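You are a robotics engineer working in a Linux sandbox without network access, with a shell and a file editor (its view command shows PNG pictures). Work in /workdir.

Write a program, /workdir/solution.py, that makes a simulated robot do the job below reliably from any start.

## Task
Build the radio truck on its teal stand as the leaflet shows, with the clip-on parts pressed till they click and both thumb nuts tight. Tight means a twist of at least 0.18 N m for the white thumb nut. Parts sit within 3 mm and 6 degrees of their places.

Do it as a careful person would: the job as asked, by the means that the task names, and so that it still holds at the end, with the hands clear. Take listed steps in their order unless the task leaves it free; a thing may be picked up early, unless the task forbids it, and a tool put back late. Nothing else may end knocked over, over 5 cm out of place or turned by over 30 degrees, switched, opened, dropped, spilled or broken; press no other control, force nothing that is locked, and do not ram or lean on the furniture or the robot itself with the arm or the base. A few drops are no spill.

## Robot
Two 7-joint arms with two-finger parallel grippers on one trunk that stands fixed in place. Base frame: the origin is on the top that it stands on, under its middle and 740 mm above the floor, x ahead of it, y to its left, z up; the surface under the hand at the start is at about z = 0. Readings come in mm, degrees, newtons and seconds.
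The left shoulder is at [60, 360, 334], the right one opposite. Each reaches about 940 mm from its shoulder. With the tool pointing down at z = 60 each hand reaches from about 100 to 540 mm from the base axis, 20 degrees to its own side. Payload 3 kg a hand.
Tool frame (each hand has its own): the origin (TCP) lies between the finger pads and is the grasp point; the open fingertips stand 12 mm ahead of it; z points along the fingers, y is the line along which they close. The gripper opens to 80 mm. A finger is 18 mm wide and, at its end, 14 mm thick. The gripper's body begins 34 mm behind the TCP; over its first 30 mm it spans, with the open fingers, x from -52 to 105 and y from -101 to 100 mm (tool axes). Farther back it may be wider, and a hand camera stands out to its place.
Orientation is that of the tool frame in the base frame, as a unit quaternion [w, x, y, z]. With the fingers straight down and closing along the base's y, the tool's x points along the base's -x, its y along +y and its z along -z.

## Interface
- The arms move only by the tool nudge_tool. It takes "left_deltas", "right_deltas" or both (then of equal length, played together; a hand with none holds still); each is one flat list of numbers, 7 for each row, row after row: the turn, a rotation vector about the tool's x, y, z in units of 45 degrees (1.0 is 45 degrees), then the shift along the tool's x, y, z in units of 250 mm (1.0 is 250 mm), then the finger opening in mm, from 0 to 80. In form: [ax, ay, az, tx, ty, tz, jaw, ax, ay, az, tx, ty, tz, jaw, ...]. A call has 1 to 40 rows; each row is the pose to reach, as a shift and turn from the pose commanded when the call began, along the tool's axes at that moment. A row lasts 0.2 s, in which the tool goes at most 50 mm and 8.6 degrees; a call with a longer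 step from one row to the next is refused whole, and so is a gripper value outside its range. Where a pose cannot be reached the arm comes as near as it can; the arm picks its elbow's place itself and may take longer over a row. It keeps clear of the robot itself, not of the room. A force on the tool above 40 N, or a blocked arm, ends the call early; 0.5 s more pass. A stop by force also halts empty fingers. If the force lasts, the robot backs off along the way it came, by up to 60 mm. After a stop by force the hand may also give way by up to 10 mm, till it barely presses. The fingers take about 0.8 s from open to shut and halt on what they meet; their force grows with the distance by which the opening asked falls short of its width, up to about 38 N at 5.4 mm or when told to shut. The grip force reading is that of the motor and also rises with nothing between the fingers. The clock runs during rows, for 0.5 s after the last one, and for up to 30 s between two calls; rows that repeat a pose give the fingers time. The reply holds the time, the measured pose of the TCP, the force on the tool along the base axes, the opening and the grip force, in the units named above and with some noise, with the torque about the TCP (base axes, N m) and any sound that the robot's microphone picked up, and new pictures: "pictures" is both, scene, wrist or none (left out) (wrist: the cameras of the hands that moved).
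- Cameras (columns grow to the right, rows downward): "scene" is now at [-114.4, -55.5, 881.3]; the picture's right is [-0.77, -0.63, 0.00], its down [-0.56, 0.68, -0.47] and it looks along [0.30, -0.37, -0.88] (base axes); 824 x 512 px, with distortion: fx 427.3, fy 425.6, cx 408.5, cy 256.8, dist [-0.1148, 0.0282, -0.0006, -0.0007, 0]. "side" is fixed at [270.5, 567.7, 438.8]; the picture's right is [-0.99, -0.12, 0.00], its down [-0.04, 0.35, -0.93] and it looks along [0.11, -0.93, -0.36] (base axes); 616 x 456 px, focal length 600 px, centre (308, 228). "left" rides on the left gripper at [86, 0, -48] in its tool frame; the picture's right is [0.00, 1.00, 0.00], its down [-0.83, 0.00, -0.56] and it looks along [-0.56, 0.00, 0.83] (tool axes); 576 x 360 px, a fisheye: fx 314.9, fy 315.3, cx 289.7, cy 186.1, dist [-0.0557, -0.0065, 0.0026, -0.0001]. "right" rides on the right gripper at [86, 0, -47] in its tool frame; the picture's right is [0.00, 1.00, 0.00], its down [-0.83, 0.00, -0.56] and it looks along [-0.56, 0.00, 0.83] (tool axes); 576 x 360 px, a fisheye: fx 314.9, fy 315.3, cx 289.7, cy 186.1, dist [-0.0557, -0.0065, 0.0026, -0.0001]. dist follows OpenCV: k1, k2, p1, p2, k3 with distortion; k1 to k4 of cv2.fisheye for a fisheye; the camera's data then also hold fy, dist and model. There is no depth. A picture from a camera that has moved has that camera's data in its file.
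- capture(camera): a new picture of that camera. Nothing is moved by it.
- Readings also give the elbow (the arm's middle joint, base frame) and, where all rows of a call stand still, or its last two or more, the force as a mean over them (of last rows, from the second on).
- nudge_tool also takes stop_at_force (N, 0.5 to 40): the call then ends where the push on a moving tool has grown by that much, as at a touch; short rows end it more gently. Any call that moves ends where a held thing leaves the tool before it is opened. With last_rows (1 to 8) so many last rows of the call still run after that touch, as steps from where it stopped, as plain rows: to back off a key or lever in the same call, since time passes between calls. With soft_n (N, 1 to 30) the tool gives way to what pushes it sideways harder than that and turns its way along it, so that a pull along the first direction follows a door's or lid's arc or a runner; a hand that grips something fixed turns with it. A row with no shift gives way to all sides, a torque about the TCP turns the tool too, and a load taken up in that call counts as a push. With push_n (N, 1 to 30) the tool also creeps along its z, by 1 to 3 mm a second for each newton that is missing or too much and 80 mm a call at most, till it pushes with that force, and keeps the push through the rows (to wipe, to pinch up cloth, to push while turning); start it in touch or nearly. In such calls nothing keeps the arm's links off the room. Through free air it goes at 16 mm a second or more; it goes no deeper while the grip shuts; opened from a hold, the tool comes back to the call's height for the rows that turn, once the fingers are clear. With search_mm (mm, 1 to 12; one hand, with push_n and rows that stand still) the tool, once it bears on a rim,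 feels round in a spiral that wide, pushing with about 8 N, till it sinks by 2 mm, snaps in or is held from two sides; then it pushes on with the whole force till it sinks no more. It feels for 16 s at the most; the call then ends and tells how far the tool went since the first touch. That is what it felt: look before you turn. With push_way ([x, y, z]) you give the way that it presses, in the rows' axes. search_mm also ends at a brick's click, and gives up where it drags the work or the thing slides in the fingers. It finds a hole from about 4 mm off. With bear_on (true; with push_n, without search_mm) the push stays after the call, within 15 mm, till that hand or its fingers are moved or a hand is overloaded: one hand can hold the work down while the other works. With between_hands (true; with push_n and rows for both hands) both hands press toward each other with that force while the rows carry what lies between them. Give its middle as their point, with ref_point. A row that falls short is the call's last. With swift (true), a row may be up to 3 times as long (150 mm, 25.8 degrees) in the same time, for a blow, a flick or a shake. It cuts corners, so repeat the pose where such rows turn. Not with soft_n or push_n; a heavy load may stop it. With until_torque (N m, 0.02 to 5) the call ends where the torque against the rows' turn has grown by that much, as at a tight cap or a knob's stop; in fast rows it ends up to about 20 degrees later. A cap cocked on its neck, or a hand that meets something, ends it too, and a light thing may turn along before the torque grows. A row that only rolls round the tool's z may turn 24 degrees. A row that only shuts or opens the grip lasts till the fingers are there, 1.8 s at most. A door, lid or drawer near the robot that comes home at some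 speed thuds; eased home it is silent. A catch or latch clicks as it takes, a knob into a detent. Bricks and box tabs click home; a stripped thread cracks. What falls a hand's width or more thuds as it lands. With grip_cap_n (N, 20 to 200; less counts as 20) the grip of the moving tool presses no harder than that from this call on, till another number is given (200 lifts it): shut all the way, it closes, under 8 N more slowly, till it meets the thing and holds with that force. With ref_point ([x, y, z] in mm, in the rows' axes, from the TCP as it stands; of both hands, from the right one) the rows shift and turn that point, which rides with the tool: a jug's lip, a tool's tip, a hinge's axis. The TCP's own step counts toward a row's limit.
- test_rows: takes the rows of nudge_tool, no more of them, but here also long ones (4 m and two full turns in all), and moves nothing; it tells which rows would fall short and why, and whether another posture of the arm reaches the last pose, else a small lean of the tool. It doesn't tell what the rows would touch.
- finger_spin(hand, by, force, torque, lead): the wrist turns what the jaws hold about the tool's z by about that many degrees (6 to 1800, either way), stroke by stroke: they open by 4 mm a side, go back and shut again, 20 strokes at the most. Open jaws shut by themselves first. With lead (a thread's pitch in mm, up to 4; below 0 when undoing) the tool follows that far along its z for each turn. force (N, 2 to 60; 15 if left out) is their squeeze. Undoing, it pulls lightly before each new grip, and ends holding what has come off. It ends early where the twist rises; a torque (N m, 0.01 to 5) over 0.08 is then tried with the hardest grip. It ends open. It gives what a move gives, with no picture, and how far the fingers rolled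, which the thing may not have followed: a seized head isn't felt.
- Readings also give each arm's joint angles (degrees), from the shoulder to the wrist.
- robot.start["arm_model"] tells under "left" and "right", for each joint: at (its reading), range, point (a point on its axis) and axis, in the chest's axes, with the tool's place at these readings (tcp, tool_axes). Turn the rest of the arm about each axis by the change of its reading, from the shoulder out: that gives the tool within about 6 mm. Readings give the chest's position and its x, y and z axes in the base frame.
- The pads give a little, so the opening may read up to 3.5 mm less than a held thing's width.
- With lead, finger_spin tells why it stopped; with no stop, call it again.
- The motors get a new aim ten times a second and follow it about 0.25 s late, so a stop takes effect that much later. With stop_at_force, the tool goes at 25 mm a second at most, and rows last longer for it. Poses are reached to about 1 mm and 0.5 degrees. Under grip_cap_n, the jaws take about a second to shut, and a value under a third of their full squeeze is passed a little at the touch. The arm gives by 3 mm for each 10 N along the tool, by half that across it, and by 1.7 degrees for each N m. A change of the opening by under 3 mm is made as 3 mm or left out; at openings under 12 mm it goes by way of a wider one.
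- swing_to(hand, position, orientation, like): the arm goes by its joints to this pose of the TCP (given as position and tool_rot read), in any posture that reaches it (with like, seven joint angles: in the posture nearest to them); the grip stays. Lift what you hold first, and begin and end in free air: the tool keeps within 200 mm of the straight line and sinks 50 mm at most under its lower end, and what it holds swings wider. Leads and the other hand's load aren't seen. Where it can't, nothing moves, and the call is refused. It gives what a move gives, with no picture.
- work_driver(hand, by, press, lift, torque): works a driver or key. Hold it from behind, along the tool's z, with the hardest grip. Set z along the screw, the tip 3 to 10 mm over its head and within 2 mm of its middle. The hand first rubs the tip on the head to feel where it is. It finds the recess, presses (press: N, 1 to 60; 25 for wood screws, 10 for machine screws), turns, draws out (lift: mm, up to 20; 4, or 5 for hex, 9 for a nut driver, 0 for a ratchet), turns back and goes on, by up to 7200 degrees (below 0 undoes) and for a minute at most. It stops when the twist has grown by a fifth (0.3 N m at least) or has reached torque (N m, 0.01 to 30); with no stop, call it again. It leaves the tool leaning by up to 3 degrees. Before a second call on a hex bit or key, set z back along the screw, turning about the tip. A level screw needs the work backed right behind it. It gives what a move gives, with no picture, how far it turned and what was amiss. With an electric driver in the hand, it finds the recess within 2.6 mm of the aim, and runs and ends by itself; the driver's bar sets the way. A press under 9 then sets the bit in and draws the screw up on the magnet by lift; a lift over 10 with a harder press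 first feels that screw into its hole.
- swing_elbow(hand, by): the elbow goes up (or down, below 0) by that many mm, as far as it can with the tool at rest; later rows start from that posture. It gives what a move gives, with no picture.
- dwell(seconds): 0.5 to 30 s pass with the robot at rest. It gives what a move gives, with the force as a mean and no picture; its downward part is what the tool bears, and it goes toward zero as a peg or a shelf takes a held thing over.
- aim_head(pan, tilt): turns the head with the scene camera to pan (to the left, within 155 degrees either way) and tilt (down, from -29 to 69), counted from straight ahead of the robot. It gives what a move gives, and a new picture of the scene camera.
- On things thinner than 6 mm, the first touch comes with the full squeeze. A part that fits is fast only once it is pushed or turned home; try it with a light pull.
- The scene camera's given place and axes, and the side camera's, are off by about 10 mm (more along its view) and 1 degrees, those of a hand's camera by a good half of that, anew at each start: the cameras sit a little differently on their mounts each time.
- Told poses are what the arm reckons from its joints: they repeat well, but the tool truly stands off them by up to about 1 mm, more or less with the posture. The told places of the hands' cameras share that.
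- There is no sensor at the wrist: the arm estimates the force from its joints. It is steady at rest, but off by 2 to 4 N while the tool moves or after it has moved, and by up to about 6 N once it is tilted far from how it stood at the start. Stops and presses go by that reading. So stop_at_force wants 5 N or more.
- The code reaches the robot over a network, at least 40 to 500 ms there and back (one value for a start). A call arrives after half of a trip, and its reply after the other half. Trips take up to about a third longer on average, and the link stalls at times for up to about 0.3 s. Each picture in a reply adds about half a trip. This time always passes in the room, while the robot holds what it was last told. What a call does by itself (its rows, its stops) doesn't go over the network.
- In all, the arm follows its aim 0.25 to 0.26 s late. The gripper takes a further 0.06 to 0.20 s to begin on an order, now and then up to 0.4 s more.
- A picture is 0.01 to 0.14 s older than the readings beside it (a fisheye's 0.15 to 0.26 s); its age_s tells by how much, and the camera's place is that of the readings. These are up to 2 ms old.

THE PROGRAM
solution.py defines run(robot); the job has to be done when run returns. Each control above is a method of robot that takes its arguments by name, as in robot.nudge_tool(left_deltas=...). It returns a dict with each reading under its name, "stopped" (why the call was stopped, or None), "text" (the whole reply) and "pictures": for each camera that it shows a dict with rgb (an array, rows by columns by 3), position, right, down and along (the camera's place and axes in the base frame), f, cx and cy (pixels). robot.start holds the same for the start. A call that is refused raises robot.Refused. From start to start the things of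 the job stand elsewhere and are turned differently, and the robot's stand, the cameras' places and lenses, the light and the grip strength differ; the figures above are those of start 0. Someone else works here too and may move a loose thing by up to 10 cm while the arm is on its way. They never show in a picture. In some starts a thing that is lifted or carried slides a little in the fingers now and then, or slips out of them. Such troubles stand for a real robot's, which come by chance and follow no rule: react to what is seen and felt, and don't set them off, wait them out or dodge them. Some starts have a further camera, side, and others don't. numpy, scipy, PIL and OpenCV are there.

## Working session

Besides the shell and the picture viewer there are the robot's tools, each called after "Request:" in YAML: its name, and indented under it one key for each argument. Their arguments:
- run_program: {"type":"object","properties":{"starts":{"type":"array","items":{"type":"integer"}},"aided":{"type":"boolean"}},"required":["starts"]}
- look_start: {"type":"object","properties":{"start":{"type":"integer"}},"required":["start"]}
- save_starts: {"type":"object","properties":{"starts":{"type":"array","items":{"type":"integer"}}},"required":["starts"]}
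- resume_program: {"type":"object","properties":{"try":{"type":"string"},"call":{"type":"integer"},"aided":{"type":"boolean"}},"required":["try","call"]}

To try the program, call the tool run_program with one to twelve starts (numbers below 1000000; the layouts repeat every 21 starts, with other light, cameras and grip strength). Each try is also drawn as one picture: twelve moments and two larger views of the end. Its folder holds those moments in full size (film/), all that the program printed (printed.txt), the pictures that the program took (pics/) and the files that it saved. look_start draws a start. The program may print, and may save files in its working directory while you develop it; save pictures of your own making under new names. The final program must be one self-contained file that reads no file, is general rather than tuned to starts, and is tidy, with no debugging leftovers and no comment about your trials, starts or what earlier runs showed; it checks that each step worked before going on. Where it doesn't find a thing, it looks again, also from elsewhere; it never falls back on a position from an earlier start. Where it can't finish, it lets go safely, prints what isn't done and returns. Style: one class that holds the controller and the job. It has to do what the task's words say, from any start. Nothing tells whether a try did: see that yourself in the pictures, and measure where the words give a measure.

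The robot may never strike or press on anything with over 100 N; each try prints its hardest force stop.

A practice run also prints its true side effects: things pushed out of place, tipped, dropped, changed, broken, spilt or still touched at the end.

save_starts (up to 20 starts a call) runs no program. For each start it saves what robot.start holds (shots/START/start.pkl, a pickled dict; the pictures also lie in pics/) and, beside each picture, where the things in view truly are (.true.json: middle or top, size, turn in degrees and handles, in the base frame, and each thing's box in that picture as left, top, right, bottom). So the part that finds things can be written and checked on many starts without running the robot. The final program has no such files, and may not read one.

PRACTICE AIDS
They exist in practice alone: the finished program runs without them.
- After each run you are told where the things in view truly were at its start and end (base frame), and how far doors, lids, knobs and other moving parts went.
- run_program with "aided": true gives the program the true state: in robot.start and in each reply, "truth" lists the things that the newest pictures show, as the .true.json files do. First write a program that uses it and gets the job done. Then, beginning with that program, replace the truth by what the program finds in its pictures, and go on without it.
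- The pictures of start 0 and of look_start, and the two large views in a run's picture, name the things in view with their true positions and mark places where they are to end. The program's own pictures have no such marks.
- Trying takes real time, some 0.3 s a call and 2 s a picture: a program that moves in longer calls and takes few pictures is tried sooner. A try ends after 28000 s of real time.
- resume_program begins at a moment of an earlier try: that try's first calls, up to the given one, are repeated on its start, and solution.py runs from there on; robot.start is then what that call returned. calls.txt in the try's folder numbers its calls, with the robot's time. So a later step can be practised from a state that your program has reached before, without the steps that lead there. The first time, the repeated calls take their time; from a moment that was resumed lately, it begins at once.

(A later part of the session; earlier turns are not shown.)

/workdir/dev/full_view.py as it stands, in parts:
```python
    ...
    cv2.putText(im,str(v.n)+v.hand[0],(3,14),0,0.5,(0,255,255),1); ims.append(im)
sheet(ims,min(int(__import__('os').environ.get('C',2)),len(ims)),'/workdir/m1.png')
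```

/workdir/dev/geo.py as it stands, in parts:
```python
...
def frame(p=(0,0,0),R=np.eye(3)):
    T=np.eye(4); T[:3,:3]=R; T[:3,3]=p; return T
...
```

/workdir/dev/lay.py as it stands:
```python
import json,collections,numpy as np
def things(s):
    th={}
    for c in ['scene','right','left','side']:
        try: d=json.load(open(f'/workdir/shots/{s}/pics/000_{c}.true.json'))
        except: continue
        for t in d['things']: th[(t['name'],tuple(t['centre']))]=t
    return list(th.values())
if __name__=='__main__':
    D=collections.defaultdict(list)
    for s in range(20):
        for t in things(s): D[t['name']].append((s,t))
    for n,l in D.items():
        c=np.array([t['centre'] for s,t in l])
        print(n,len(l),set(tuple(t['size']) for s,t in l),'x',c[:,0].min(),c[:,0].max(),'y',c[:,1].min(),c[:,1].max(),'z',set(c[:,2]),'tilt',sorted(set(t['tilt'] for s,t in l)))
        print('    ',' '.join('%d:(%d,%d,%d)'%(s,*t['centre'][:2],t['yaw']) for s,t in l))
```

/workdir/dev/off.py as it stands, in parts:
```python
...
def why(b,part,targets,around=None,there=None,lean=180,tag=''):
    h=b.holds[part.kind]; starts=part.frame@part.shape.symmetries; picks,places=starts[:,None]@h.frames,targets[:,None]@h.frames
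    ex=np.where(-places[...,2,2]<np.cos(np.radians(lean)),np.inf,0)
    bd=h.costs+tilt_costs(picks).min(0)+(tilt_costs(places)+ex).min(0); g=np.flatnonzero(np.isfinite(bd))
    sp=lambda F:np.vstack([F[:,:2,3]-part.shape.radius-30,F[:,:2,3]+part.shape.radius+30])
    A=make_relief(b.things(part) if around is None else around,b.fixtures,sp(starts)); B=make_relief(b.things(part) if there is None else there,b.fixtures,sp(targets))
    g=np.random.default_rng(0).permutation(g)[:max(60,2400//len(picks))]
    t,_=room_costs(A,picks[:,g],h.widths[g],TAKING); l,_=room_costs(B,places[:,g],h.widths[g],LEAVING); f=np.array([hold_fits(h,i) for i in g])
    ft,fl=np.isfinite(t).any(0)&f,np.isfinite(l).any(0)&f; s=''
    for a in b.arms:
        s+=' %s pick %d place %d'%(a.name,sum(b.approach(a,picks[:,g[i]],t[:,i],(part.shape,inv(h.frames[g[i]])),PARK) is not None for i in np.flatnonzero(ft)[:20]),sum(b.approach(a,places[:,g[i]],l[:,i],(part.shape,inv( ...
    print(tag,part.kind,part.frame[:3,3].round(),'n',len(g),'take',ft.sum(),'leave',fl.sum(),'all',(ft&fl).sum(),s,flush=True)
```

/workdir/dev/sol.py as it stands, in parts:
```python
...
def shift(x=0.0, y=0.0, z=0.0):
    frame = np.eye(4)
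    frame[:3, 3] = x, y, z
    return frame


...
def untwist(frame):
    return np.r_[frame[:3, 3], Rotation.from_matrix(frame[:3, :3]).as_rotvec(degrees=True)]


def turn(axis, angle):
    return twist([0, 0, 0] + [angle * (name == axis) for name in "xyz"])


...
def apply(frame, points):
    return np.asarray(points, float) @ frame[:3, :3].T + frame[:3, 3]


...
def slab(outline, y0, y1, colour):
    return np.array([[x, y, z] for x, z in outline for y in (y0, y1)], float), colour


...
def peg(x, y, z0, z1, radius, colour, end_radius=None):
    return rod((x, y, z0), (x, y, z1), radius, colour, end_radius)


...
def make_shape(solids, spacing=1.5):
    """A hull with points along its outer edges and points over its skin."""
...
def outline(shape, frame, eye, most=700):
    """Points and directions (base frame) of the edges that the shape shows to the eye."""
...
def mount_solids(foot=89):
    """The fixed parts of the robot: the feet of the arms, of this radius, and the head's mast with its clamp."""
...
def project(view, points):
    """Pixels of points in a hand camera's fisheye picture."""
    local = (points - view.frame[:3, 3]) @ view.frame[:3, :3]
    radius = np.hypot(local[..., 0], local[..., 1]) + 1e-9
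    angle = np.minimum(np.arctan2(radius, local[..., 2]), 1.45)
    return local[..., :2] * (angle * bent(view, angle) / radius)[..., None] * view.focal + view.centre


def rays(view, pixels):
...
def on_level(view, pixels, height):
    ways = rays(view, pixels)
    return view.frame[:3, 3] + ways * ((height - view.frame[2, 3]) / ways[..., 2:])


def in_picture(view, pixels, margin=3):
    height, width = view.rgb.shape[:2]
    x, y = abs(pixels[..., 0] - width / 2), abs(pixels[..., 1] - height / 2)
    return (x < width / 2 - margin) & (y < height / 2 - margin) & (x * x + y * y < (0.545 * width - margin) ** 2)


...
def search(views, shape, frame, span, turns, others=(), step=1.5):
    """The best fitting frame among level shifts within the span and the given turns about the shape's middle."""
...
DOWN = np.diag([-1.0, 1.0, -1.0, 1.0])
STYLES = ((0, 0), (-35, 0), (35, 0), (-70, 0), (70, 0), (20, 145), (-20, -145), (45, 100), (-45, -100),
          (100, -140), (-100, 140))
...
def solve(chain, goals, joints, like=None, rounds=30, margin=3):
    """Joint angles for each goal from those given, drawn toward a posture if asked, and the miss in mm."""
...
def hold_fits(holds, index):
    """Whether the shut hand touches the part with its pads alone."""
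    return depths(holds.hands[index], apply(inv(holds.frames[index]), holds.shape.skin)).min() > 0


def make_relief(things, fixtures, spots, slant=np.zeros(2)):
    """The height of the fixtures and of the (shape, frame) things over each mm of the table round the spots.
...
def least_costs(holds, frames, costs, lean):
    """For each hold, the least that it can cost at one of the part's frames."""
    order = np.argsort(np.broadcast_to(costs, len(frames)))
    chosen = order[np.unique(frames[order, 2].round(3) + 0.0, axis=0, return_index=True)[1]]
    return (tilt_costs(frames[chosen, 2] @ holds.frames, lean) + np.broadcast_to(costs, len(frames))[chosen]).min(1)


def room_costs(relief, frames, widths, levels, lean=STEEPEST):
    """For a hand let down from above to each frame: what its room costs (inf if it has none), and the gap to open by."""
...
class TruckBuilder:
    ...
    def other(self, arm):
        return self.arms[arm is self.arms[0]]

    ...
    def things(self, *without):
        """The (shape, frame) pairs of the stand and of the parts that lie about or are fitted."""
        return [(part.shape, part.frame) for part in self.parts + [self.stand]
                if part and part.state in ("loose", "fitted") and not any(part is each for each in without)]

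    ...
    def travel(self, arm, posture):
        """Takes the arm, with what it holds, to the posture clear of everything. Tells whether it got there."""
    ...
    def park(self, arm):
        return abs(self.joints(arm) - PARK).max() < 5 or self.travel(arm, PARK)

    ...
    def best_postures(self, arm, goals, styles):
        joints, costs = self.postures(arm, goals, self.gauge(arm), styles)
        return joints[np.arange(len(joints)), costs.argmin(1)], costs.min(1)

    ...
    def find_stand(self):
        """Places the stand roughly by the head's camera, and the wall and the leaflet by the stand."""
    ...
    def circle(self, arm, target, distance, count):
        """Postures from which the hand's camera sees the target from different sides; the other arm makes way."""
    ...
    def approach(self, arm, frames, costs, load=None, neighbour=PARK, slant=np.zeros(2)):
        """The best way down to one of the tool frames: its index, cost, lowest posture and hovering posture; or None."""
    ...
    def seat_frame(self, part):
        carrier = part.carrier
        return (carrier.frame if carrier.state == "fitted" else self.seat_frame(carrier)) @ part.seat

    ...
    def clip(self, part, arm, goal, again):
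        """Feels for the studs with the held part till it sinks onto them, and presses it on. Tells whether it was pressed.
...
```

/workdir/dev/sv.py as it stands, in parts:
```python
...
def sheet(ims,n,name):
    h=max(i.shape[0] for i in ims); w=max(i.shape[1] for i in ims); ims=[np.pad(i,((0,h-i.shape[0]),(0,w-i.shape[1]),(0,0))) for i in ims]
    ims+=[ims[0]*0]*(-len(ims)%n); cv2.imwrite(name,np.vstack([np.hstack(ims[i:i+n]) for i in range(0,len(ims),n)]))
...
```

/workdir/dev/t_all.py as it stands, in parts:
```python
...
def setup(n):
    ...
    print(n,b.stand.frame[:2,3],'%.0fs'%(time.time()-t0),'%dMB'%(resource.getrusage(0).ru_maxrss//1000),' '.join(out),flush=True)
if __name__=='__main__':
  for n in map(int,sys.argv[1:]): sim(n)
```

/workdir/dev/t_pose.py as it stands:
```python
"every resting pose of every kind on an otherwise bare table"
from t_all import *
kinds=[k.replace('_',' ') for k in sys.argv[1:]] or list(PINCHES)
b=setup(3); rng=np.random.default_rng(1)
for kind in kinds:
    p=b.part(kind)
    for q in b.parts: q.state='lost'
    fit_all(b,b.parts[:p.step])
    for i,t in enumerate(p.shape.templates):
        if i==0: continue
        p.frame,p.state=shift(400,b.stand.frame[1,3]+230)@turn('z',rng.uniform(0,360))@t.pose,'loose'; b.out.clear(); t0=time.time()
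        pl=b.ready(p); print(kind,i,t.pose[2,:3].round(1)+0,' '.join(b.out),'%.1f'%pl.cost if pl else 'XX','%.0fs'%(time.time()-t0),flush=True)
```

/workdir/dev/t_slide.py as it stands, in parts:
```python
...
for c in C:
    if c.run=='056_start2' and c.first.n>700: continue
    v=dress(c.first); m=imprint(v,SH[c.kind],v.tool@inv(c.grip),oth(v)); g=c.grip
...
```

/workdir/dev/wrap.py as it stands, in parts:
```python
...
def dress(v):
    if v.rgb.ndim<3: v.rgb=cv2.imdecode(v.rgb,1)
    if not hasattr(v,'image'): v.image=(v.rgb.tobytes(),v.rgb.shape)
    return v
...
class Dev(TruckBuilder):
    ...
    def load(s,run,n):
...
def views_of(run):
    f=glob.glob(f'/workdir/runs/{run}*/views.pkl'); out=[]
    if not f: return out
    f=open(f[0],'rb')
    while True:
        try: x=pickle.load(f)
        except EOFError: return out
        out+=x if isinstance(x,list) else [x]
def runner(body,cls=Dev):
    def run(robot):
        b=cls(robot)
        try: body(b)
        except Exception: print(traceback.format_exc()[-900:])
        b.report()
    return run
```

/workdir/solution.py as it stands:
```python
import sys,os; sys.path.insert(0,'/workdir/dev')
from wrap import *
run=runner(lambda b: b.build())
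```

```bash
cd /workdir/dev
(timeout 570 ../py t_all.py 0 2 4 6 8 10 12 14 16 18 > /tmp/o1 2>&1 & timeout 570 ../py t_all.py 1 3 5 7 9 11 13 15 17 19 > /tmp/o2 2>&1; wait); cat /tmp/o1 /tmp/o2 | cut -c1-420 | head -70
```

```text
0 [ 325. -300.] 42s 333MB >aeri:l0.5/0.2 >plai:r1.4/0.5 >gear:r0.8/0.0 >rece:r1.5/0.7 >batt:l1.5/0.6 >nut:l5.0/0.1 >nut:r1.7/0.7 >exha:r2.1/2.4 >bump:r2.3/1.0 (19s) >bull:r0.6/2.3 >roll:r0.8/3.8 ROLL =r3.7 >seat:r0.5/0.5
2 [325.   0.] 32s 352MB >plai:r0.6/0.1[001] >exha:r2.8/2.4 >bump:l0.6/1.0 (6s) >bull:l1.3/2.8 >batt:r1.7/0.7 BULL =r3.1 >roll:r0.5/6.2 >roll:l1.4/4.0 ROLL =l4.0 >cab:l1.5/0.2
4 [ 325. -300.] 134s 458MB >chas:r2.7/1.1 >chas:r0.7/1.1 >chas:r0.7/1.1 >chas:r0.7/1.1 >seat:r0.9/0.4 >bull:r0.4/2.4 >moto:r1.8/1.5 >spar:l0.4/0.3 >roll:l5.8/0.2[001] >batt:l1.1/0.6 >nut:l3.2/1.2 (103s) >bump:r1.3/1.0 >exha:l1.2/2.4 >cab:r2.2/0.3
6 [ 275. -250.] 117s 459MB >cab:r5.0/0.4 >bull:r0.6/2.8 >aeri:l1.0/0.6 >roll:r2.1/3.6 >rece:l1.6/0.8 >nut:l3.4/1.6 >bump:l2.7/1.1 (41s) >chas:r3.7/3.1 CHASS=r3.5 >aeri:l1.1/0.4 >batt:r2.6/0.8 BULL =r2.8 NUT=XX ROLL =r3.6 >exha:r0.7/2.7 EXHAU=r2.7 >beac:l2.9/0.7 BEACO=XX
8 [325.   0.] 28s 459MB >bull:r1.0/2.2 >roll:r1.0/3.8 >rece:l0.6/0.4 >beac:r0.8/0.2 >exha:l0.8/2.4 >bump:l0.9/1.0 (9s) >moto:l3.3/1.8 >nut:l2.5/0.2 ROLL =r3.8
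10 [325.   0.] 63s 495MB >plai:r0.6/0.0 >seat:l0.9/0.4 >bull:r0.9/2.5 >exha:r1.7/2.4 (12s) CHASS=XX >moto:l2.4/1.7 RECEI=XX >bump:r0.5/1.2 NUT=XX ROLL =XX
12 [325.   0.] 31s 495MB >seat:l0.5/0.1 >roll:l1.0/3.8 >spar:r0.5/0.3 >exha:l1.3/2.5 >bump:r0.9/1.0 (8s) >bull:l4.0/2.6 NUT=XX ROLL =r3.8 EXHAU=l2.7 >cab:r2.2/0.2
14 [325. -50.] 42s 513MB >rece:r0.9/0.4 >exha:r1.1/2.4 >bump:r1.0/1.2 (7s) CHASS=XX >bull:r2.6/2.4 >nut:l2.7/0.7 >cab:r0.1/0.3 >roll:r1.6/3.7 ROLL =r3.7
1 [325.   0.] 24s 200MB >seat:l0.6/0.1 >bull:r0.8/2.8 >spar:r1.0/0.4 >rece:r2.0/0.4 >nut:l0.4/0.2 >exha:r2.3/2.3 >bump:r1.0/1.0 (11s) >batt:l0.6/0.6 BULL =r2.8 >roll:r1.6/4.1 ROLL =l4.1 EXHAU=l2.8
3 [275.   0.] 35s 385MB >aeri:l0.6/0.3 >cab:r0.8/0.7 >body:l3.2/0.4 >seat:l0.5/0.1 >roll:r1.3/4.0 >beac:l1.2/0.2 >nut:r3.4/0.1 >exha:l1.9/3.2 (15s) MOTOR=XX >rece:r1.9/0.4 >bull:r3.0/1.2[001] ROLL =r3.8 >exha:l1.2/2.4
5 [ 275. -200.] 82s 402MB >plai:l0.2/0.0 >bull:l5.4/2.6[001] >gear:r1.6/0.1 >roll:l3.6/6.0 >rece:l1.6/0.7 >batt:l1.0/0.6 >nut:l1.6/0.1 >nut:l3.0/1.2 >exha:r1.0/2.5 >bump:l2.8/1.4 (42s) >bull:l1.5/4.0 BULL =r4.0 >body:r1.5/0.2 >roll:r0.8/3.5 ROLL =r3.5 SEAT=XX CAB=XX
7 [325.   0.] 45s 496MB >plai:r0.3/0.0 >bull:r2.0/2.6 >roll:r1.5/5.6 >batt:r0.5/0.6 >nut:r0.9/0.1 >exha:r1.3/2.4 (14s) CHASS=XX >bump:r2.1/1.1 BULL =r2.9 >roll:r3.9/4.2 ROLL =r4.2
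9 [325.   0.] 43s 498MB >gear:r0.5/0.0 >bull:l1.6/2.4 >rece:r0.5/0.4 (8s) CHASS=XX MOTOR=XX >bump:l1.1/1.1 >nut:l3.4/0.4 >roll:r1.1/3.9 ROLL =l3.9 >cab:r2.9/0.3
11 [325.   0.] 36s 498MB >plai:r0.5/0.0 >cab:l0.8/0.2 >moto:r0.4/1.5 >roll:l3.7/4.4 >rece:r0.6/0.4 >bump:l1.8/1.1 (9s) BULL =XX >nut:l3.9/0.1 >nut:l2.3/0.4 ROLL =r4.4 >seat:r2.5/0.2 EXHAU=l2.7
13 [ 325. -100.] 39s 498MB >plai:r0.3/0.2 >spar:r0.5/0.3 >nut:r0.6/0.1 (9s) CHASS=XX >rece:l2.7/0.7 BULL =r2.9 >roll:r1.0/3.9 ROLL =r3.9 >seat:l3.8/0.4 EXHAU=r3.1
15 [275. -50.] 68s 498MB >cab:l1.3/0.2 >bull:r3.3/1.1[001] >roll:r2.3/4.0 >spar:r0.8/0.6 >rece:l2.1/1.0 >nut:l1.9/0.5 >bump:l4.0/1.4 >cab:l0.6/0.2 >cab:l0.6/0.2 >cab:l0.6/0.2 (45s) CHASS=XX >moto:r3.0/1.5 ROLL =r4.0 SEAT=XX EXHAU=XX
17 [275.   0.] 61s 498MB >plai:r0.5/0.1 >cab:r1.8/0.3 >roll:l1.1/4.4 (25s) >moto:l1.7/1.8 BULL =XX >roll:l0.5/3.7 ROLL =r3.7 EXHAU=XX
19 [325.   0.] 29s 498MB >aeri:r0.4/0.2 >bull:r1.4/3.1 >moto:l0.8/1.7 >roll:r1.0/3.8 >nut:l0.6/0.1 >bump:r0.9/1.0 (11s) BATTE=XX BULL =r3.2 ROLL =r3.8 >exha:r2.5/2.3
```

```bash
cd /workdir/dev; sed -i 's/bd=h.costs+tilt_costs(picks).min(0)+(tilt_costs(places)+ex).min(0)/bd=h.costs+least_costs(h,starts,0,75)+least_costs(h,targets,0,min(lean,75))/; s/picks,places=starts\[:,None\]@h.frames,targets\[:,None\]@h.frames/picks,places=starts[:,None]@h.frames,targets[:40,None]@h.frames/' off.py
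cat > t_fail.py <<'EOF'
from t_all import *
from off import why
def restore(n,k):
    b=setup(n)
    for p,(f,s) in zip(b.parts,pickle.load(open(f'/tmp/fail{n}_{k}.pkl','rb'))): p.frame,p.state=f,s
    return b,b.parts[k]
def plan_view(b,p,name=None):
    im=np.full((1150,700,3),255,np.uint8); P=lambda q:np.c_[q[:,0]+50,450-q[:,1]].astype(int)
    r=make_relief([],b.fixtures,np.array([[140,-500],[460,250.]])); h=r.widened[0]; g=np.argwhere(h>1); q=P(g+r.low); ok=(q>=0).all(1)&(q<[700,1150]).all(1); im[q[ok,1],q[ok,0]]=np.clip(235-h[h>1][ok]/3,100,255)[:,None]
    for e in b.parts+[b.stand]:
        if e.state in('loose','fitted'):
            q=P(apply(e.frame,e.shape.skin)); im[np.clip(q[:,1],0,1149),np.clip(q[:,0],0,699)]=(0,0,255) if e is p else (0,120,0) if e.state=='fitted' else (0,0,0); im=cv2.erode(im,np.ones((1,1)))
            if e.state=='loose': cv2.putText(im,e.kind[:4],tuple(q.mean(0).astype(int).tolist()),0,0.6,(200,0,0),1)
    return cv2.erode(im,np.ones((2,2)))
if __name__=='__main__':
  ims=[]
  for a in sys.argv[1:]:
    n,k=map(int,a.split('_')); b,p=restore(n,k); why(b,p,b.seat_frame(p)@p.shape.symmetries,tag=a); ims.append(cv2.resize(plan_view(b,p),None,fx=.55,fy=.55,interpolation=cv2.INTER_AREA))
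  from sv import sheet; sheet(ims,4,'/workdir/m1.png')
EOF
ls /tmp/fail*_*.pkl -t | head -24 | tr '\n' ' '; ../py t_fail.py 7_0 9_0 13_0 14_0 3_1 10_3 12_10 19_2 2>&1 | cut -c1-200 | head
```

```text
/tmp/fail14_0.pkl /tmp/fail19_2.pkl /tmp/fail12_10.pkl /tmp/fail17_14.pkl /tmp/fail17_7.pkl /tmp/fail10_12.pkl /tmp/fail10_10.pkl /tmp/fail10_3.pkl /tmp/fail10_0.pkl /tmp/fail15_14.pkl /tmp/fail15_13.pkl /tmp/fail15_0.pkl /tmp/fail6_18.pkl /tmp/fail6_11.pkl /tmp/fail13_0.pkl /tmp/fail11_7.pkl /tmp/fail9_1.pkl /tmp/fail9_0.pkl /tmp/fail7_0.pkl /tmp/fail5_16.pkl /tmp/fail5_13.pkl /tmp/fail3_1.pkl /tmp/fail6_4.pkl /tmp/fail6_0.pkl 7_0 chassis [ 221. -369.    0.] n 420 take 0 leave 194 all 0  left pick 0 place 18 right pick 0 place 20
9_0 chassis [ 205. -317.    0.] n 420 take 0 leave 194 all 0  left pick 0 place 18 right pick 0 place 20
13_0 chassis [ 231. -329.    0.] n 420 take 0 leave 194 all 0  left pick 0 place 20 right pick 0 place 20
14_0 chassis [ 207. -367.    0.] n 420 take 0 leave 194 all 0  left pick 0 place 20 right pick 0 place 20
3_1 motor [86. 38.  0.] n 994 take 0 leave 34 all 0  left pick 0 place 17 right pick 0 place 16
10_3 receiver [125. -32.   0.] n 614 take 0 leave 86 all 0  left pick 0 place 20 right pick 0 place 20
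12_10 nut [134.  18.   0.] n 60 take 3 leave 59 all 3  left pick 3 place 20 right pick 3 place 20
19_2 battery [550. 240.  -0.] n 734 take 0 leave 106 all 0  left pick 0 place 20 right pick 0 place 19
```

View /workdir/m1.png

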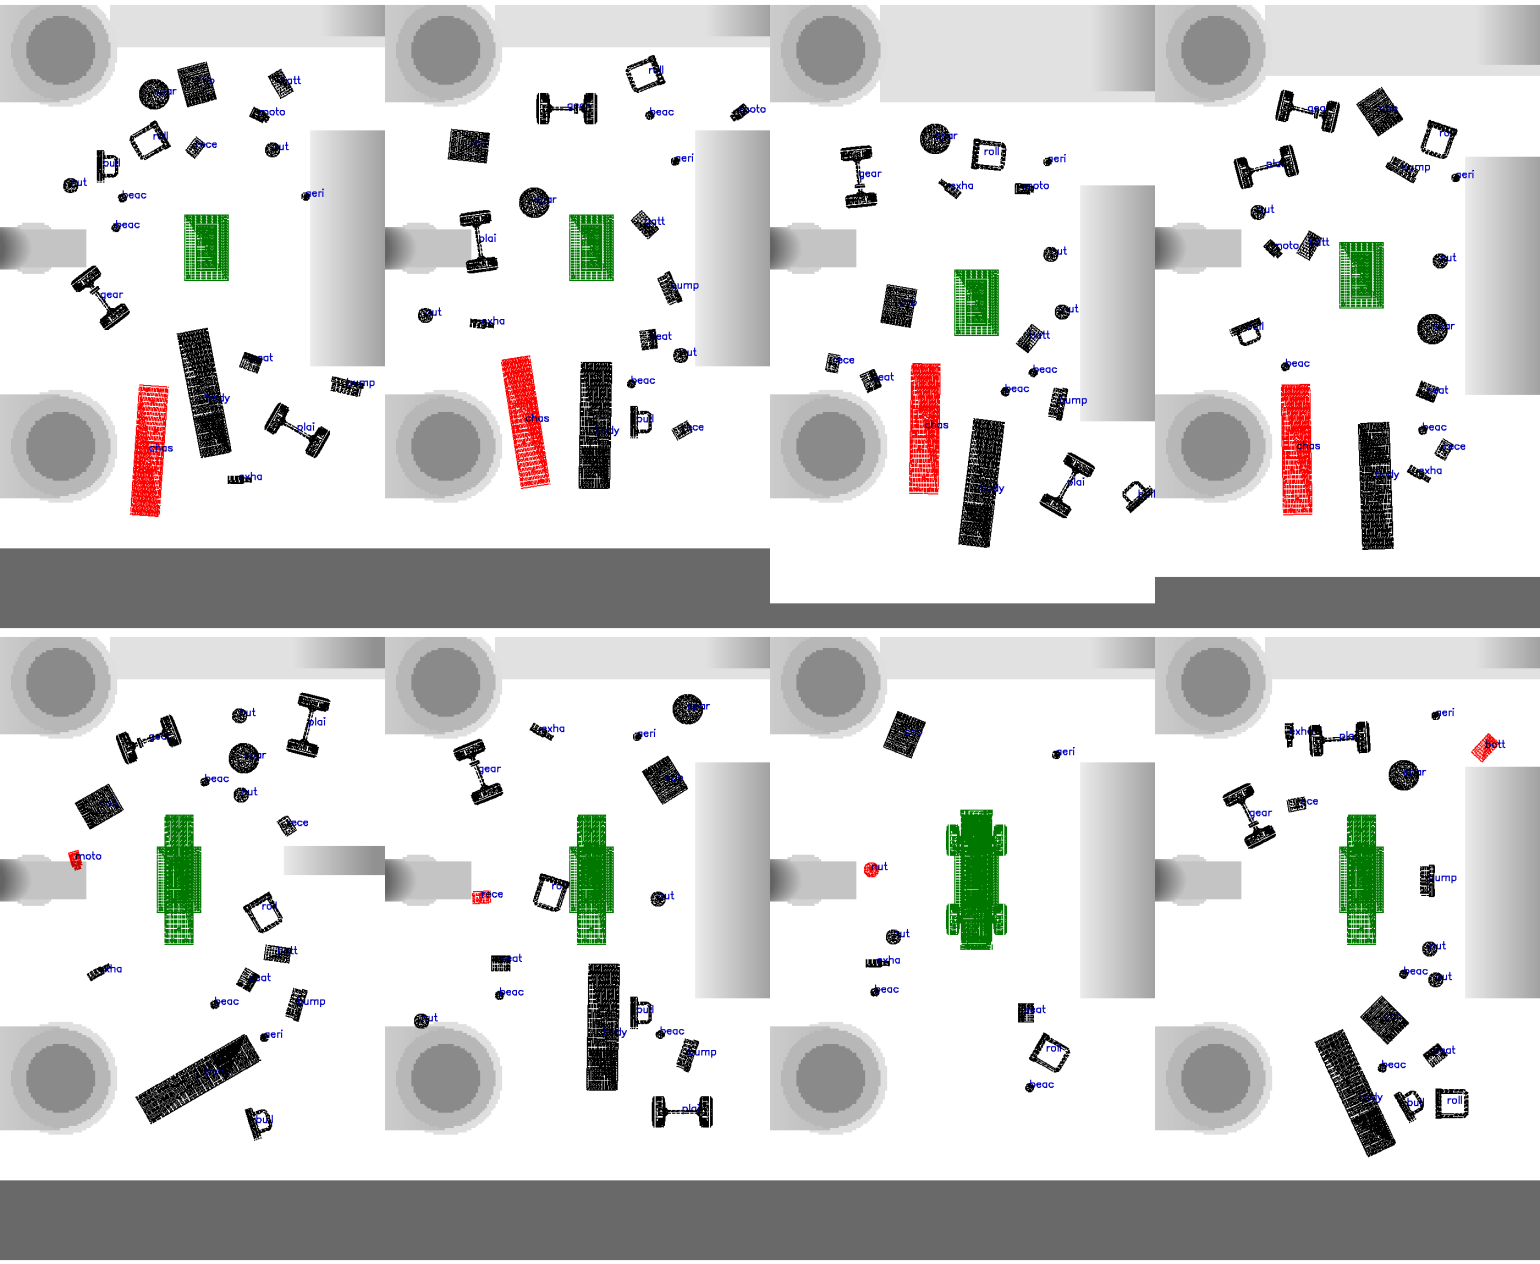

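```bash
cd /workdir/dev; cat > /tmp/t3.py <<'EOF'
from t_fail import *
for a in sys.argv[1:]:
    n,k=map(int,a.split('_')); b,p=restore(n,k); h=b.holds[p.kind]; st=p.frame@p.shape.symmetries
    g=np.flatnonzero(np.isfinite(least_costs(h,st,0,75))); F=st[:,None]@h.frames[g]; sp=np.vstack([st[:,:2,3]-150,st[:,:2,3]+150]); s=''
    for slant in np.array([(0,0),(0,.8),(0,-.8),(.8,0),(-.8,0)]):
        c=room_costs(make_relief(b.things(p),b.fixtures,sp,slant),F,h.widths[g],TAKING)[0]
        c0=room_costs(make_relief([],b.fixtures,sp,slant),F,h.widths[g],TAKING)[0]
        ok=[i for i in np.flatnonzero(np.isfinite(c.min(0))) if hold_fits(h,g[i])]; ok=sorted(ok,key=lambda i:c[:,i].min())[:400:10]
        r=[sum(b.approach(arm,F[:,i],c[:,i],(p.shape,inv(h.frames[g[i]])),slant=slant) is not None for i in ok) for arm in b.arms]
        s+=' | %s bare %d with %d reach %s/%d'%(slant,np.isfinite(c0.min(0)).sum(),np.isfinite(c.min(0)).sum(),r,len(ok))
    print(a,p.kind,p.frame[:2,3].round(),s.replace('. ',' '),flush=True)
EOF
../py /tmp/t3.py 7_0 14_0 3_1 10_3 12_10 19_2 9_1 10_10 10_12 11_7 17_7 17_14 15_13 15_14 5_13 5_16 6_11 2>&1 | cut -c1-260 | head -20
```

```text
7_0 chassis [ 221. -369.]  | [0 0.] bare 0 with 0 reach [0, 0]/0 | [0  0.8] bare 0 with 0 reach [0, 0]/0 | [ 0  -0.8] bare 0 with 0 reach [0, 0]/0 | [0.8 0 ] bare 0 with 0 reach [0, 0]/0 | [-0.8  0 ] bare 0 with 0 reach [0, 0]/0
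14_0 chassis [ 207. -367.]  | [0 0.] bare 0 with 0 reach [0, 0]/0 | [0  0.8] bare 0 with 0 reach [0, 0]/0 | [ 0  -0.8] bare 0 with 0 reach [0, 0]/0 | [0.8 0 ] bare 0 with 0 reach [0, 0]/0 | [-0.8  0 ] bare 0 with 0 reach [0, 0]/0
3_1 motor [86. 38.]  | [0 0.] bare 0 with 0 reach [0, 0]/0 | [0  0.8] bare 0 with 0 reach [0, 0]/0 | [ 0  -0.8] bare 0 with 0 reach [0, 0]/0 | [0.8 0 ] bare 0 with 0 reach [0, 0]/0 | [-0.8  0 ] bare 0 with 0 reach [0, 0]/0
10_3 receiver [125. -32.]  | [0 0.] bare 3 with 0 reach [0, 0]/0 | [0  0.8] bare 3 with 0 reach [0, 0]/0 | [ 0  -0.8] bare 3 with 0 reach [0, 0]/0 | [0.8 0 ] bare 2 with 0 reach [0, 0]/0 | [-0.8  0 ] bare 0 with 0 reach [0, 0]/0
12_10 nut [134.  18.]  | [0 0.] bare 2 with 2 reach [1, 1]/1 | [0  0.8] bare 2 with 0 reach [0, 0]/0 | [ 0  -0.8] bare 2 with 2 reach [1, 1]/1 | [0.8 0 ] bare 0 with 0 reach [0, 0]/0 | [-0.8  0 ] bare 0 with 0 reach [0, 0]/0
19_2 battery [550. 240.]  | [0 0.] bare 20 with 0 reach [0, 0]/0 | [0  0.8] bare 0 with 0 reach [0, 0]/0 | [ 0  -0.8] bare 0 with 0 reach [0, 0]/0 | [0.8 0 ] bare 0 with 0 reach [0, 0]/0 | [-0.8  0 ] bare 16 with 0 reach [0, 0]/0
9_1 motor [597. 247.]  | [0 0.] bare 0 with 0 reach [0, 0]/0 | [0  0.8] bare 0 with 0 reach [0, 0]/0 | [ 0  -0.8] bare 0 with 0 reach [0, 0]/0 | [0.8 0 ] bare 0 with 0 reach [0, 0]/0 | [-0.8  0 ] bare 0 with 0 reach [0, 0]/0
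10_10 nut [  16. -257.]  | [0 0.] bare 0 with 0 reach [0, 0]/0 | [0  0.8] bare 0 with 0 reach [0, 0]/0 | [ 0  -0.8] bare 0 with 0 reach [0, 0]/0 | [0.8 0 ] bare 0 with 0 reach [0, 0]/0 | [-0.8  0 ] bare 0 with 0 reach [0, 0]/0
10_12 roll bar [259.   2.]  | [0 0.] bare 376 with 0 reach [0, 0]/0 | [0  0.8] bare 376 with 0 reach [0, 0]/0 | [ 0  -0.8] bare 376 with 0 reach [0, 0]/0 | [0.8 0 ] bare 376 with 0 reach [0, 0]/0 | [-0.8  0 ] bare 0 with 0 reach [0, 0]/0
11_7 bull bar [ 566. -296.]  | [0 0.] bare 26 with 26 reach [0, 0]/2 | [0  0.8] bare 0 with 0 reach [0, 0]/0 | [ 0  -0.8] bare 0 with 0 reach [0, 0]/0 | [0.8 0 ] bare 0 with 0 reach [0, 0]/0 | [-0.8  0 ] bare 26 with 26 reach [0, 0]/2
17_7 bull bar [201. -44.]  | [0 0.] bare 0 with 0 reach [0, 0]/0 | [0  0.8] bare 0 with 0 reach [0, 0]/0 | [ 0  -0.8] bare 0 with 0 reach [0, 0]/0 | [0.8 0 ] bare 0 with 0 reach [0, 0]/0 | [-0.8  0 ] bare 0 with 0 reach [0, 0]/0
17_14 exhaust [ 83. -12.]  | [0 0.] bare 0 with 0 reach [0, 0]/0 | [0  0.8] bare 0 with 0 reach [0, 0]/0 | [ 0  -0.8] bare 0 with 0 reach [0, 0]/0 | [0.8 0 ] bare 0 with 0 reach [0, 0]/0 | [-0.8  0 ] bare 0 with 0 reach [0, 0]/0
15_13 seat [ 505. -240.]  | [0 0.] bare 15 with 0 reach [0, 0]/0 | [0  0.8] bare 0 with 0 reach [0, 0]/0 | [ 0  -0.8] bare 0 with 0 reach [0, 0]/0 | [0.8 0 ] bare 0 with 0 reach [0, 0]/0 | [-0.8  0 ] bare 12 with 0 reach [0, 0]/0
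15_14 exhaust [411. -99.]  | [0 0.] bare 12 with 0 reach [0, 0]/0 | [0  0.8] bare 12 with 0 reach [0, 0]/0 | [ 0  -0.8] bare 12 with 0 reach [0, 0]/0 | [0.8 0 ] bare 0 with 0 reach [0, 0]/0 | [-0.8  0 ] bare 8 with 0 reach [0, 0]/0
5_13 seat [ 475. -443.]  | [0 0.] bare 22 with 19 reach [0, 0]/0 | [0  0.8] bare 18 with 15 reach [0, 0]/0 | [ 0  -0.8] bare 0 with 0 reach [0, 0]/0 | [0.8 0 ] bare 0 with 0 reach [0, 0]/0 | [-0.8  0 ] bare 22 with 19 reach [0, 0]/0
5_16 cab [ 100. -539.]  | [0 0.] bare 582 with 582 reach [0, 1]/40 | [0  0.8] bare 0 with 0 reach [0, 0]/0 | [ 0  -0.8] bare 0 with 0 reach [0, 0]/0 | [0.8 0 ] bare 566 with 566 reach [0, 2]/40 | [-0.8  0 ] bare 498 with 498 reach [0, 0]/40
6_11 nut [  99. -521.]  | [0 0.] bare 100 with 100 reach [0, 1]/10 | [0  0.8] bare 0 with 0 reach [0, 0]/0 | [ 0  -0.8] bare 0 with 0 reach [0, 0]/0 | [0.8 0 ] bare 98 with 98 reach [0, 0]/10 | [-0.8  0 ] bare 80 with 80 reach [0, 1]/8
```

```bash
cd /workdir/dev; ls ../runs/*/survey.pkl | tr '\n' ' '; cat > /tmp/t4.py <<'EOF'
from wrap import *
from sv import survey,sheet
ims=[]; M=make_shape(mount_solids()[:3],4)
for run,tgt in (('056_start1',(70,0,30)),('056_start8',(70,0,30))):
    vs=[v for v in views_of(run) if v.n<90]
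    vs=sorted([v for v in vs if in_picture(dress(v),project(v,np.array(tgt,float)),40)],key=lambda v:norm(v.frame[:3,3]-tgt))[:3]
    for v in vs:
        im=np.clip(255*(v.rgb[...,::-1]/np.percentile(v.rgb,99))**0.7,0,255).astype(np.uint8); c=project(v,np.array(tgt,float)); z=2.2; A=np.array([[z,0,250-z*c[0]],[0,z,220-z*c[1]]]); im=cv2.warpAffine(im,A,(500,440),flags=cv2.INTER_CUBIC)
        for q in project(v,outline(M,np.eye(4),v.frame[:3,3])[0])@A[:,:2].T+A[:,2]: cv2.circle(im,tuple(q.round().astype(int).tolist()),1,(255,0,255),-1)
        cv2.putText(im,str(v.frame[:3,3].round()),(3,14),0,0.5,(0,255,255),1); ims.append(im)
sheet(ims,3,'/workdir/m1.png')
EOF
../py /tmp/t4.py 2>&1 | cut -c1-200 | head
```

```text
../runs/018_start0/survey.pkl ../runs/018_start3/survey.pkl ../runs/019_start13/survey.pkl ../runs/019_start16/survey.pkl ../runs/019_start2/survey.pkl ../runs/019_start4/survey.pkl ../runs/019_start5/survey.pkl ../runs/019_start6/survey.pkl ../runs/019_start7/survey.pkl 
```

View /workdir/m1.png

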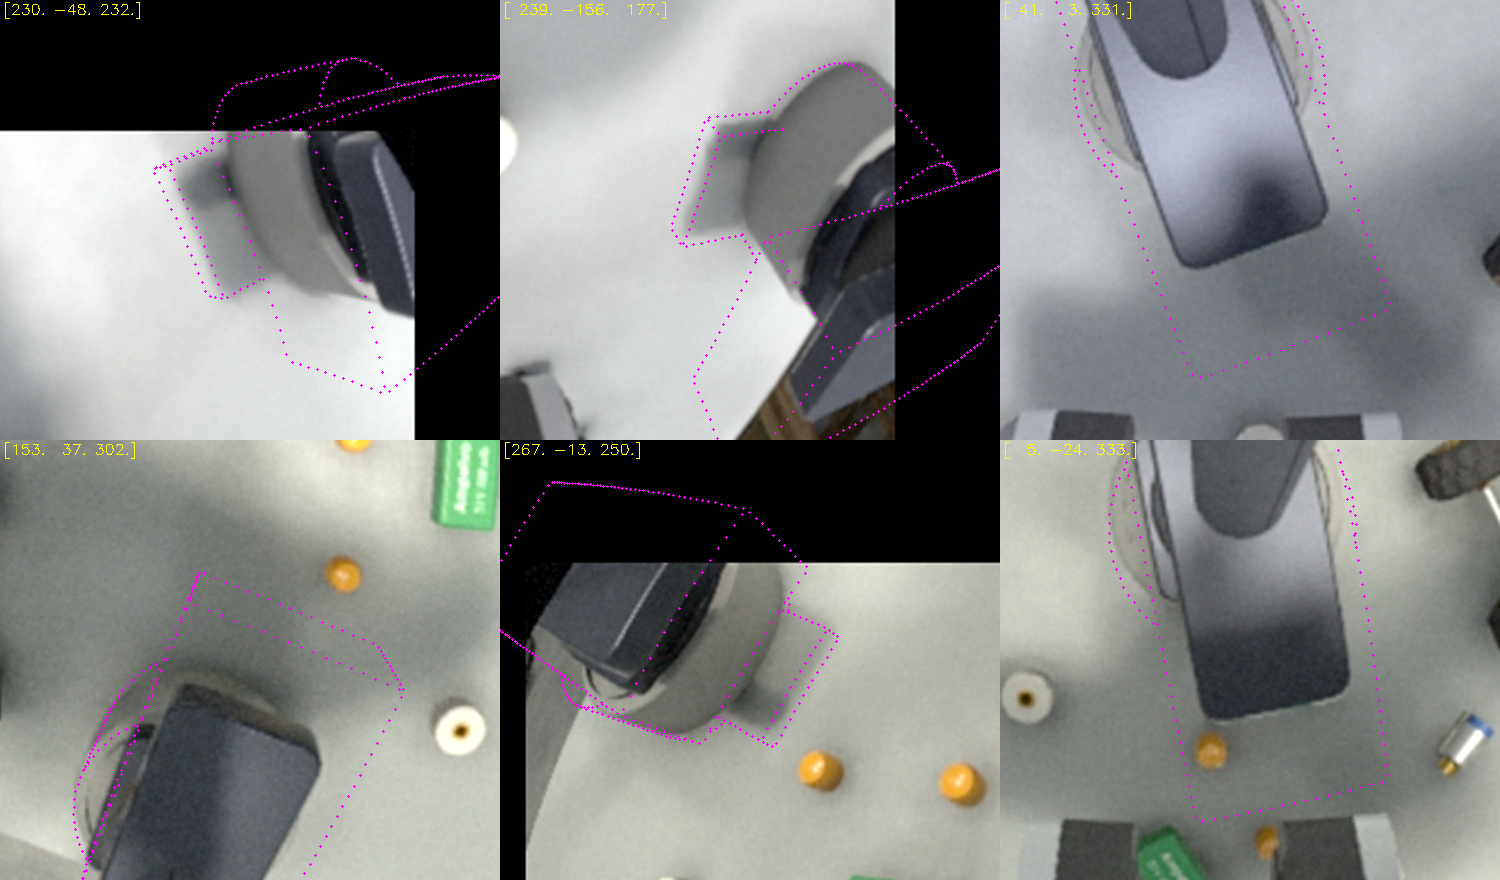

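```bash
cd /workdir/dev; cat > /tmp/t4.py <<'EOF'
from wrap import *
from sv import survey,sheet
ims=[]; M=make_shape([peg(60,-360,0,155,89,''),peg(60,-360,0,35,103,''),slab([(-100, 0), (60, 0), (60, 140), (-100, 70)],-265,-455,'')],4)
V=[v for run in('056_start1','056_start8','056_start0','056_start2') for v in views_of(run) if v.n<2000]
def tri(vs,px):
    A=np.zeros((3,3)); r=np.zeros(3)
    for v,p in zip(vs,px):
        d=rays(v,np.array(p,float)); P=np.eye(3)-np.outer(d,d); A+=P; r+=P@v.frame[:3,3]
    return np.linalg.solve(A,r)
G=[]
for run in ('056_start1','056_start8'):
    tgt=np.array((70,0,30.)); vs=[v for v in views_of(run) if v.n<90]
    G+=sorted([v for v in vs if in_picture(dress(v),project(v,tgt),40)],key=lambda v:norm(v.frame[:3,3]-tgt))[:3]
un=lambda v,x,y:(np.array([x,y])-[250,220])/2.2+project(v,tgt)
print(tri([G[2],G[5],G[3]],[un(G[2],190,268),un(G[5],203,283),un(G[3],183,247)]),tri([G[2],G[5],G[3]],[un(G[2],330,215),un(G[5],351,256),un(G[3],323,322)]))
print('tab',on_level(G[4],un(G[4],328,196),5),on_level(G[4],un(G[4],275,293),5),on_level(G[1],un(G[1],195,230),5),on_level(G[1],un(G[1],215,138),5))
for tgt in ((40,-262,10),(150,-330,10)):
    tgt=np.array(tgt,float); vs=[v for v in V if v.frame[1,3]>-260 or tgt[0]>100]; ch=[]
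    for v in sorted(vs,key=lambda v:norm(v.frame[:3,3]-tgt))[:200]:
        if len(ch)<3 and in_picture(dress(v),project(v,tgt),60) and project(v,tgt)[1]<260 and all(norm(v.frame[:3,3]-w.frame[:3,3])>90 for w in ch): ch.append(v)
    for v in ch:
        im=np.clip(255*(v.rgb[...,::-1]/np.percentile(v.rgb,99))**0.7,0,255).astype(np.uint8); c=project(v,tgt); z=1.7; A=np.array([[z,0,250-z*c[0]],[0,z,220-z*c[1]]]); im=cv2.warpAffine(im,A,(500,440),flags=cv2.INTER_CUBIC)
        for q in project(v,outline(M,np.eye(4),v.frame[:3,3])[0])@A[:,:2].T+A[:,2]: cv2.circle(im,tuple(q.round().astype(int).tolist()),1,(255,0,255),-1)
        cv2.putText(im,str(v.frame[:3,3].round()),(3,14),0,0.5,(0,255,255),1); ims.append(im)
sheet(ims,3,'/workdir/m1.png')
EOF
../py /tmp/t4.py 2>&1 | cut -c1-200 | head
```

```text
[73.28 -8.05 98.26] [ 71.57   9.36 144.4 ]
tab [82.75 25.08  5.  ] [ 85.16 -21.58   5.  ] [74.5  26.23  5.  ] [ 81.12 -20.86   5.  ]
```

View /workdir/m1.png

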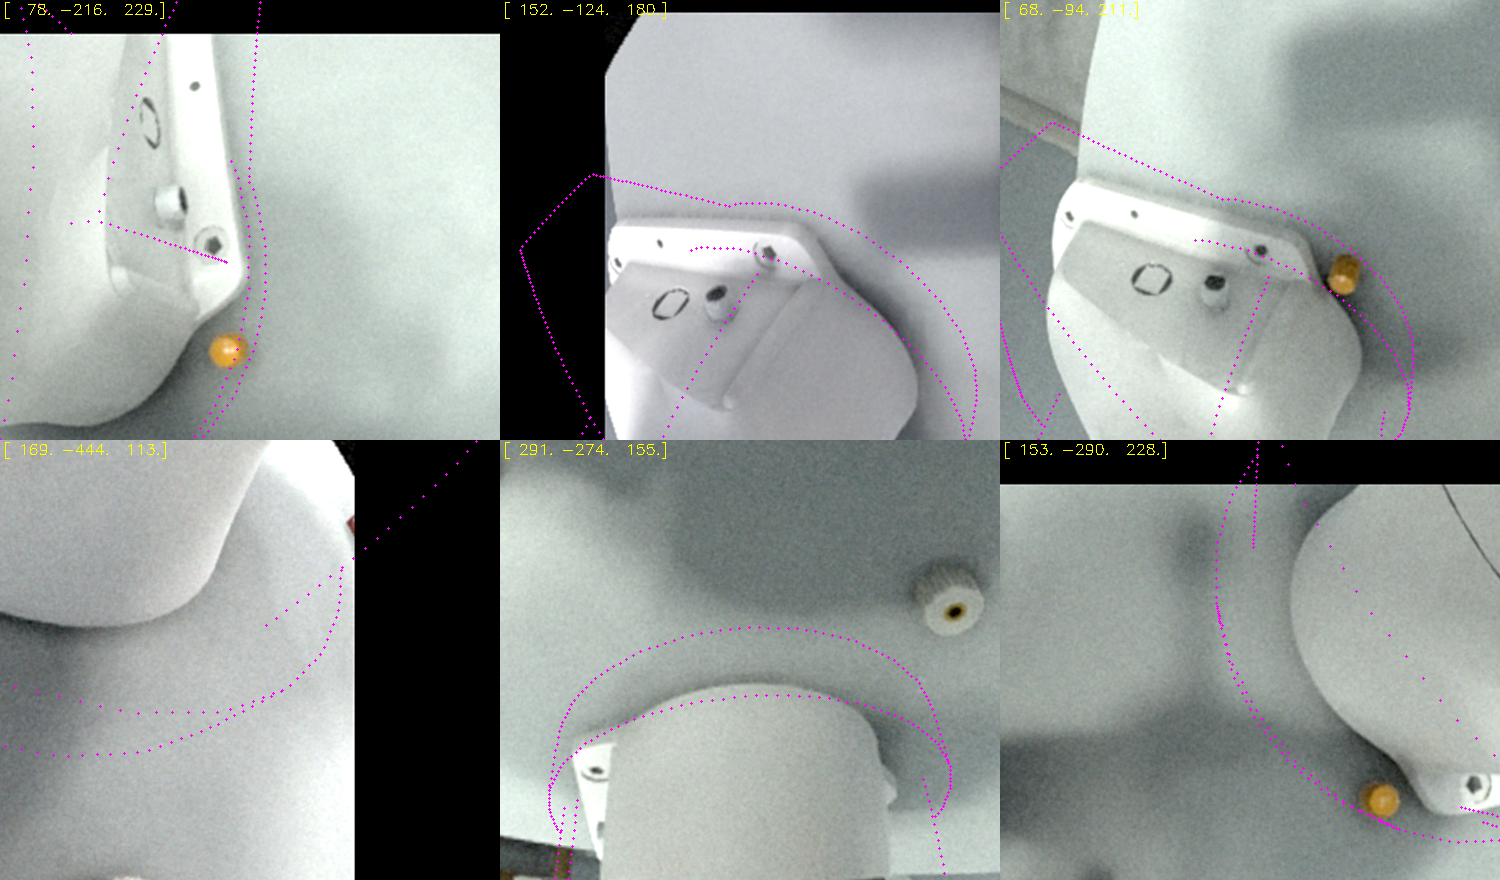

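```bash
cd /workdir; cat > dev/x_probe.py <<'EOF'
import sys,os; sys.path.insert(0,'/workdir/dev')
from wrap import *
import re
def body(b):
    b.find_stand(); L,R=b.arms
    b.park(R); b.park(L)
    cases=[(L,(60,-360),a,z,lean,yaw) for a,z,lean,yaw in ((113,17,45,0),(70,17,45,0),(70,17,30,0),(70,60,0,0),(70,60,0,90),(40,17,45,0))]
    cases+=[(L,(10,0),a,z,lean,yaw) for a,z,lean,yaw in ((0,17,45,0),(0,17,0,0),(0,17,0,90),(0,17,0,180),(-40,17,45,0),(-40,17,0,0),(-90,17,45,0),(-90,17,0,0),(-90,17,0,90),(0,80,0,180),(0,130,0,180))]
    for arm,c,a,z,lean,yaw in cases:
        out=turn('z',a)[:3,0]; far=230 if c[1] else 200
        F=lambda r,z:shift(c[0]+r*out[0],c[1]+r*out[1],z)@turn('z',a)@turn('y',lean)@turn('z',180+yaw)@DOWN
        best=None
        for arm in b.arms:
            b.park(b.other(arm)) if arm is L else None
            j,cost=b.best_postures(arm,F(far,170)[None],STYLES)
            if np.isfinite(cost[0]) and (best is None or cost[0]<best[0]): best=cost[0],arm,j[0]
        if best is None: print(c,a,z,lean,yaw,'no posture'); continue
        arm=best[1]; b.park(b.other(arm)); arm.jaw=24.
        if not b.travel(arm,best[2]): print('no travel'); continue
        rs=far-4*np.arange(39); steps=[untwist(inv(arm.aim)@F(r,z)) for r in rs]
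        t=b.robot.test_rows(**{arm.name+'_deltas':[float(v) for s in steps for v in (*s[3:]/45,*s[:3]/250,24.)]})['text']
        m=re.search(r'rows? (\d+)',t); print(c,a,z,lean,yaw,arm.name,'cam out' if (F(0,0)[:3,0]@out)>0.3 else '', 'first short at r=',m and rs[int(m.group(1))-1],t[:110].replace('\n',' '))
run=runner(body)
EOF
cp dev/x_probe.py solution.py
```

```text
(no output)
```

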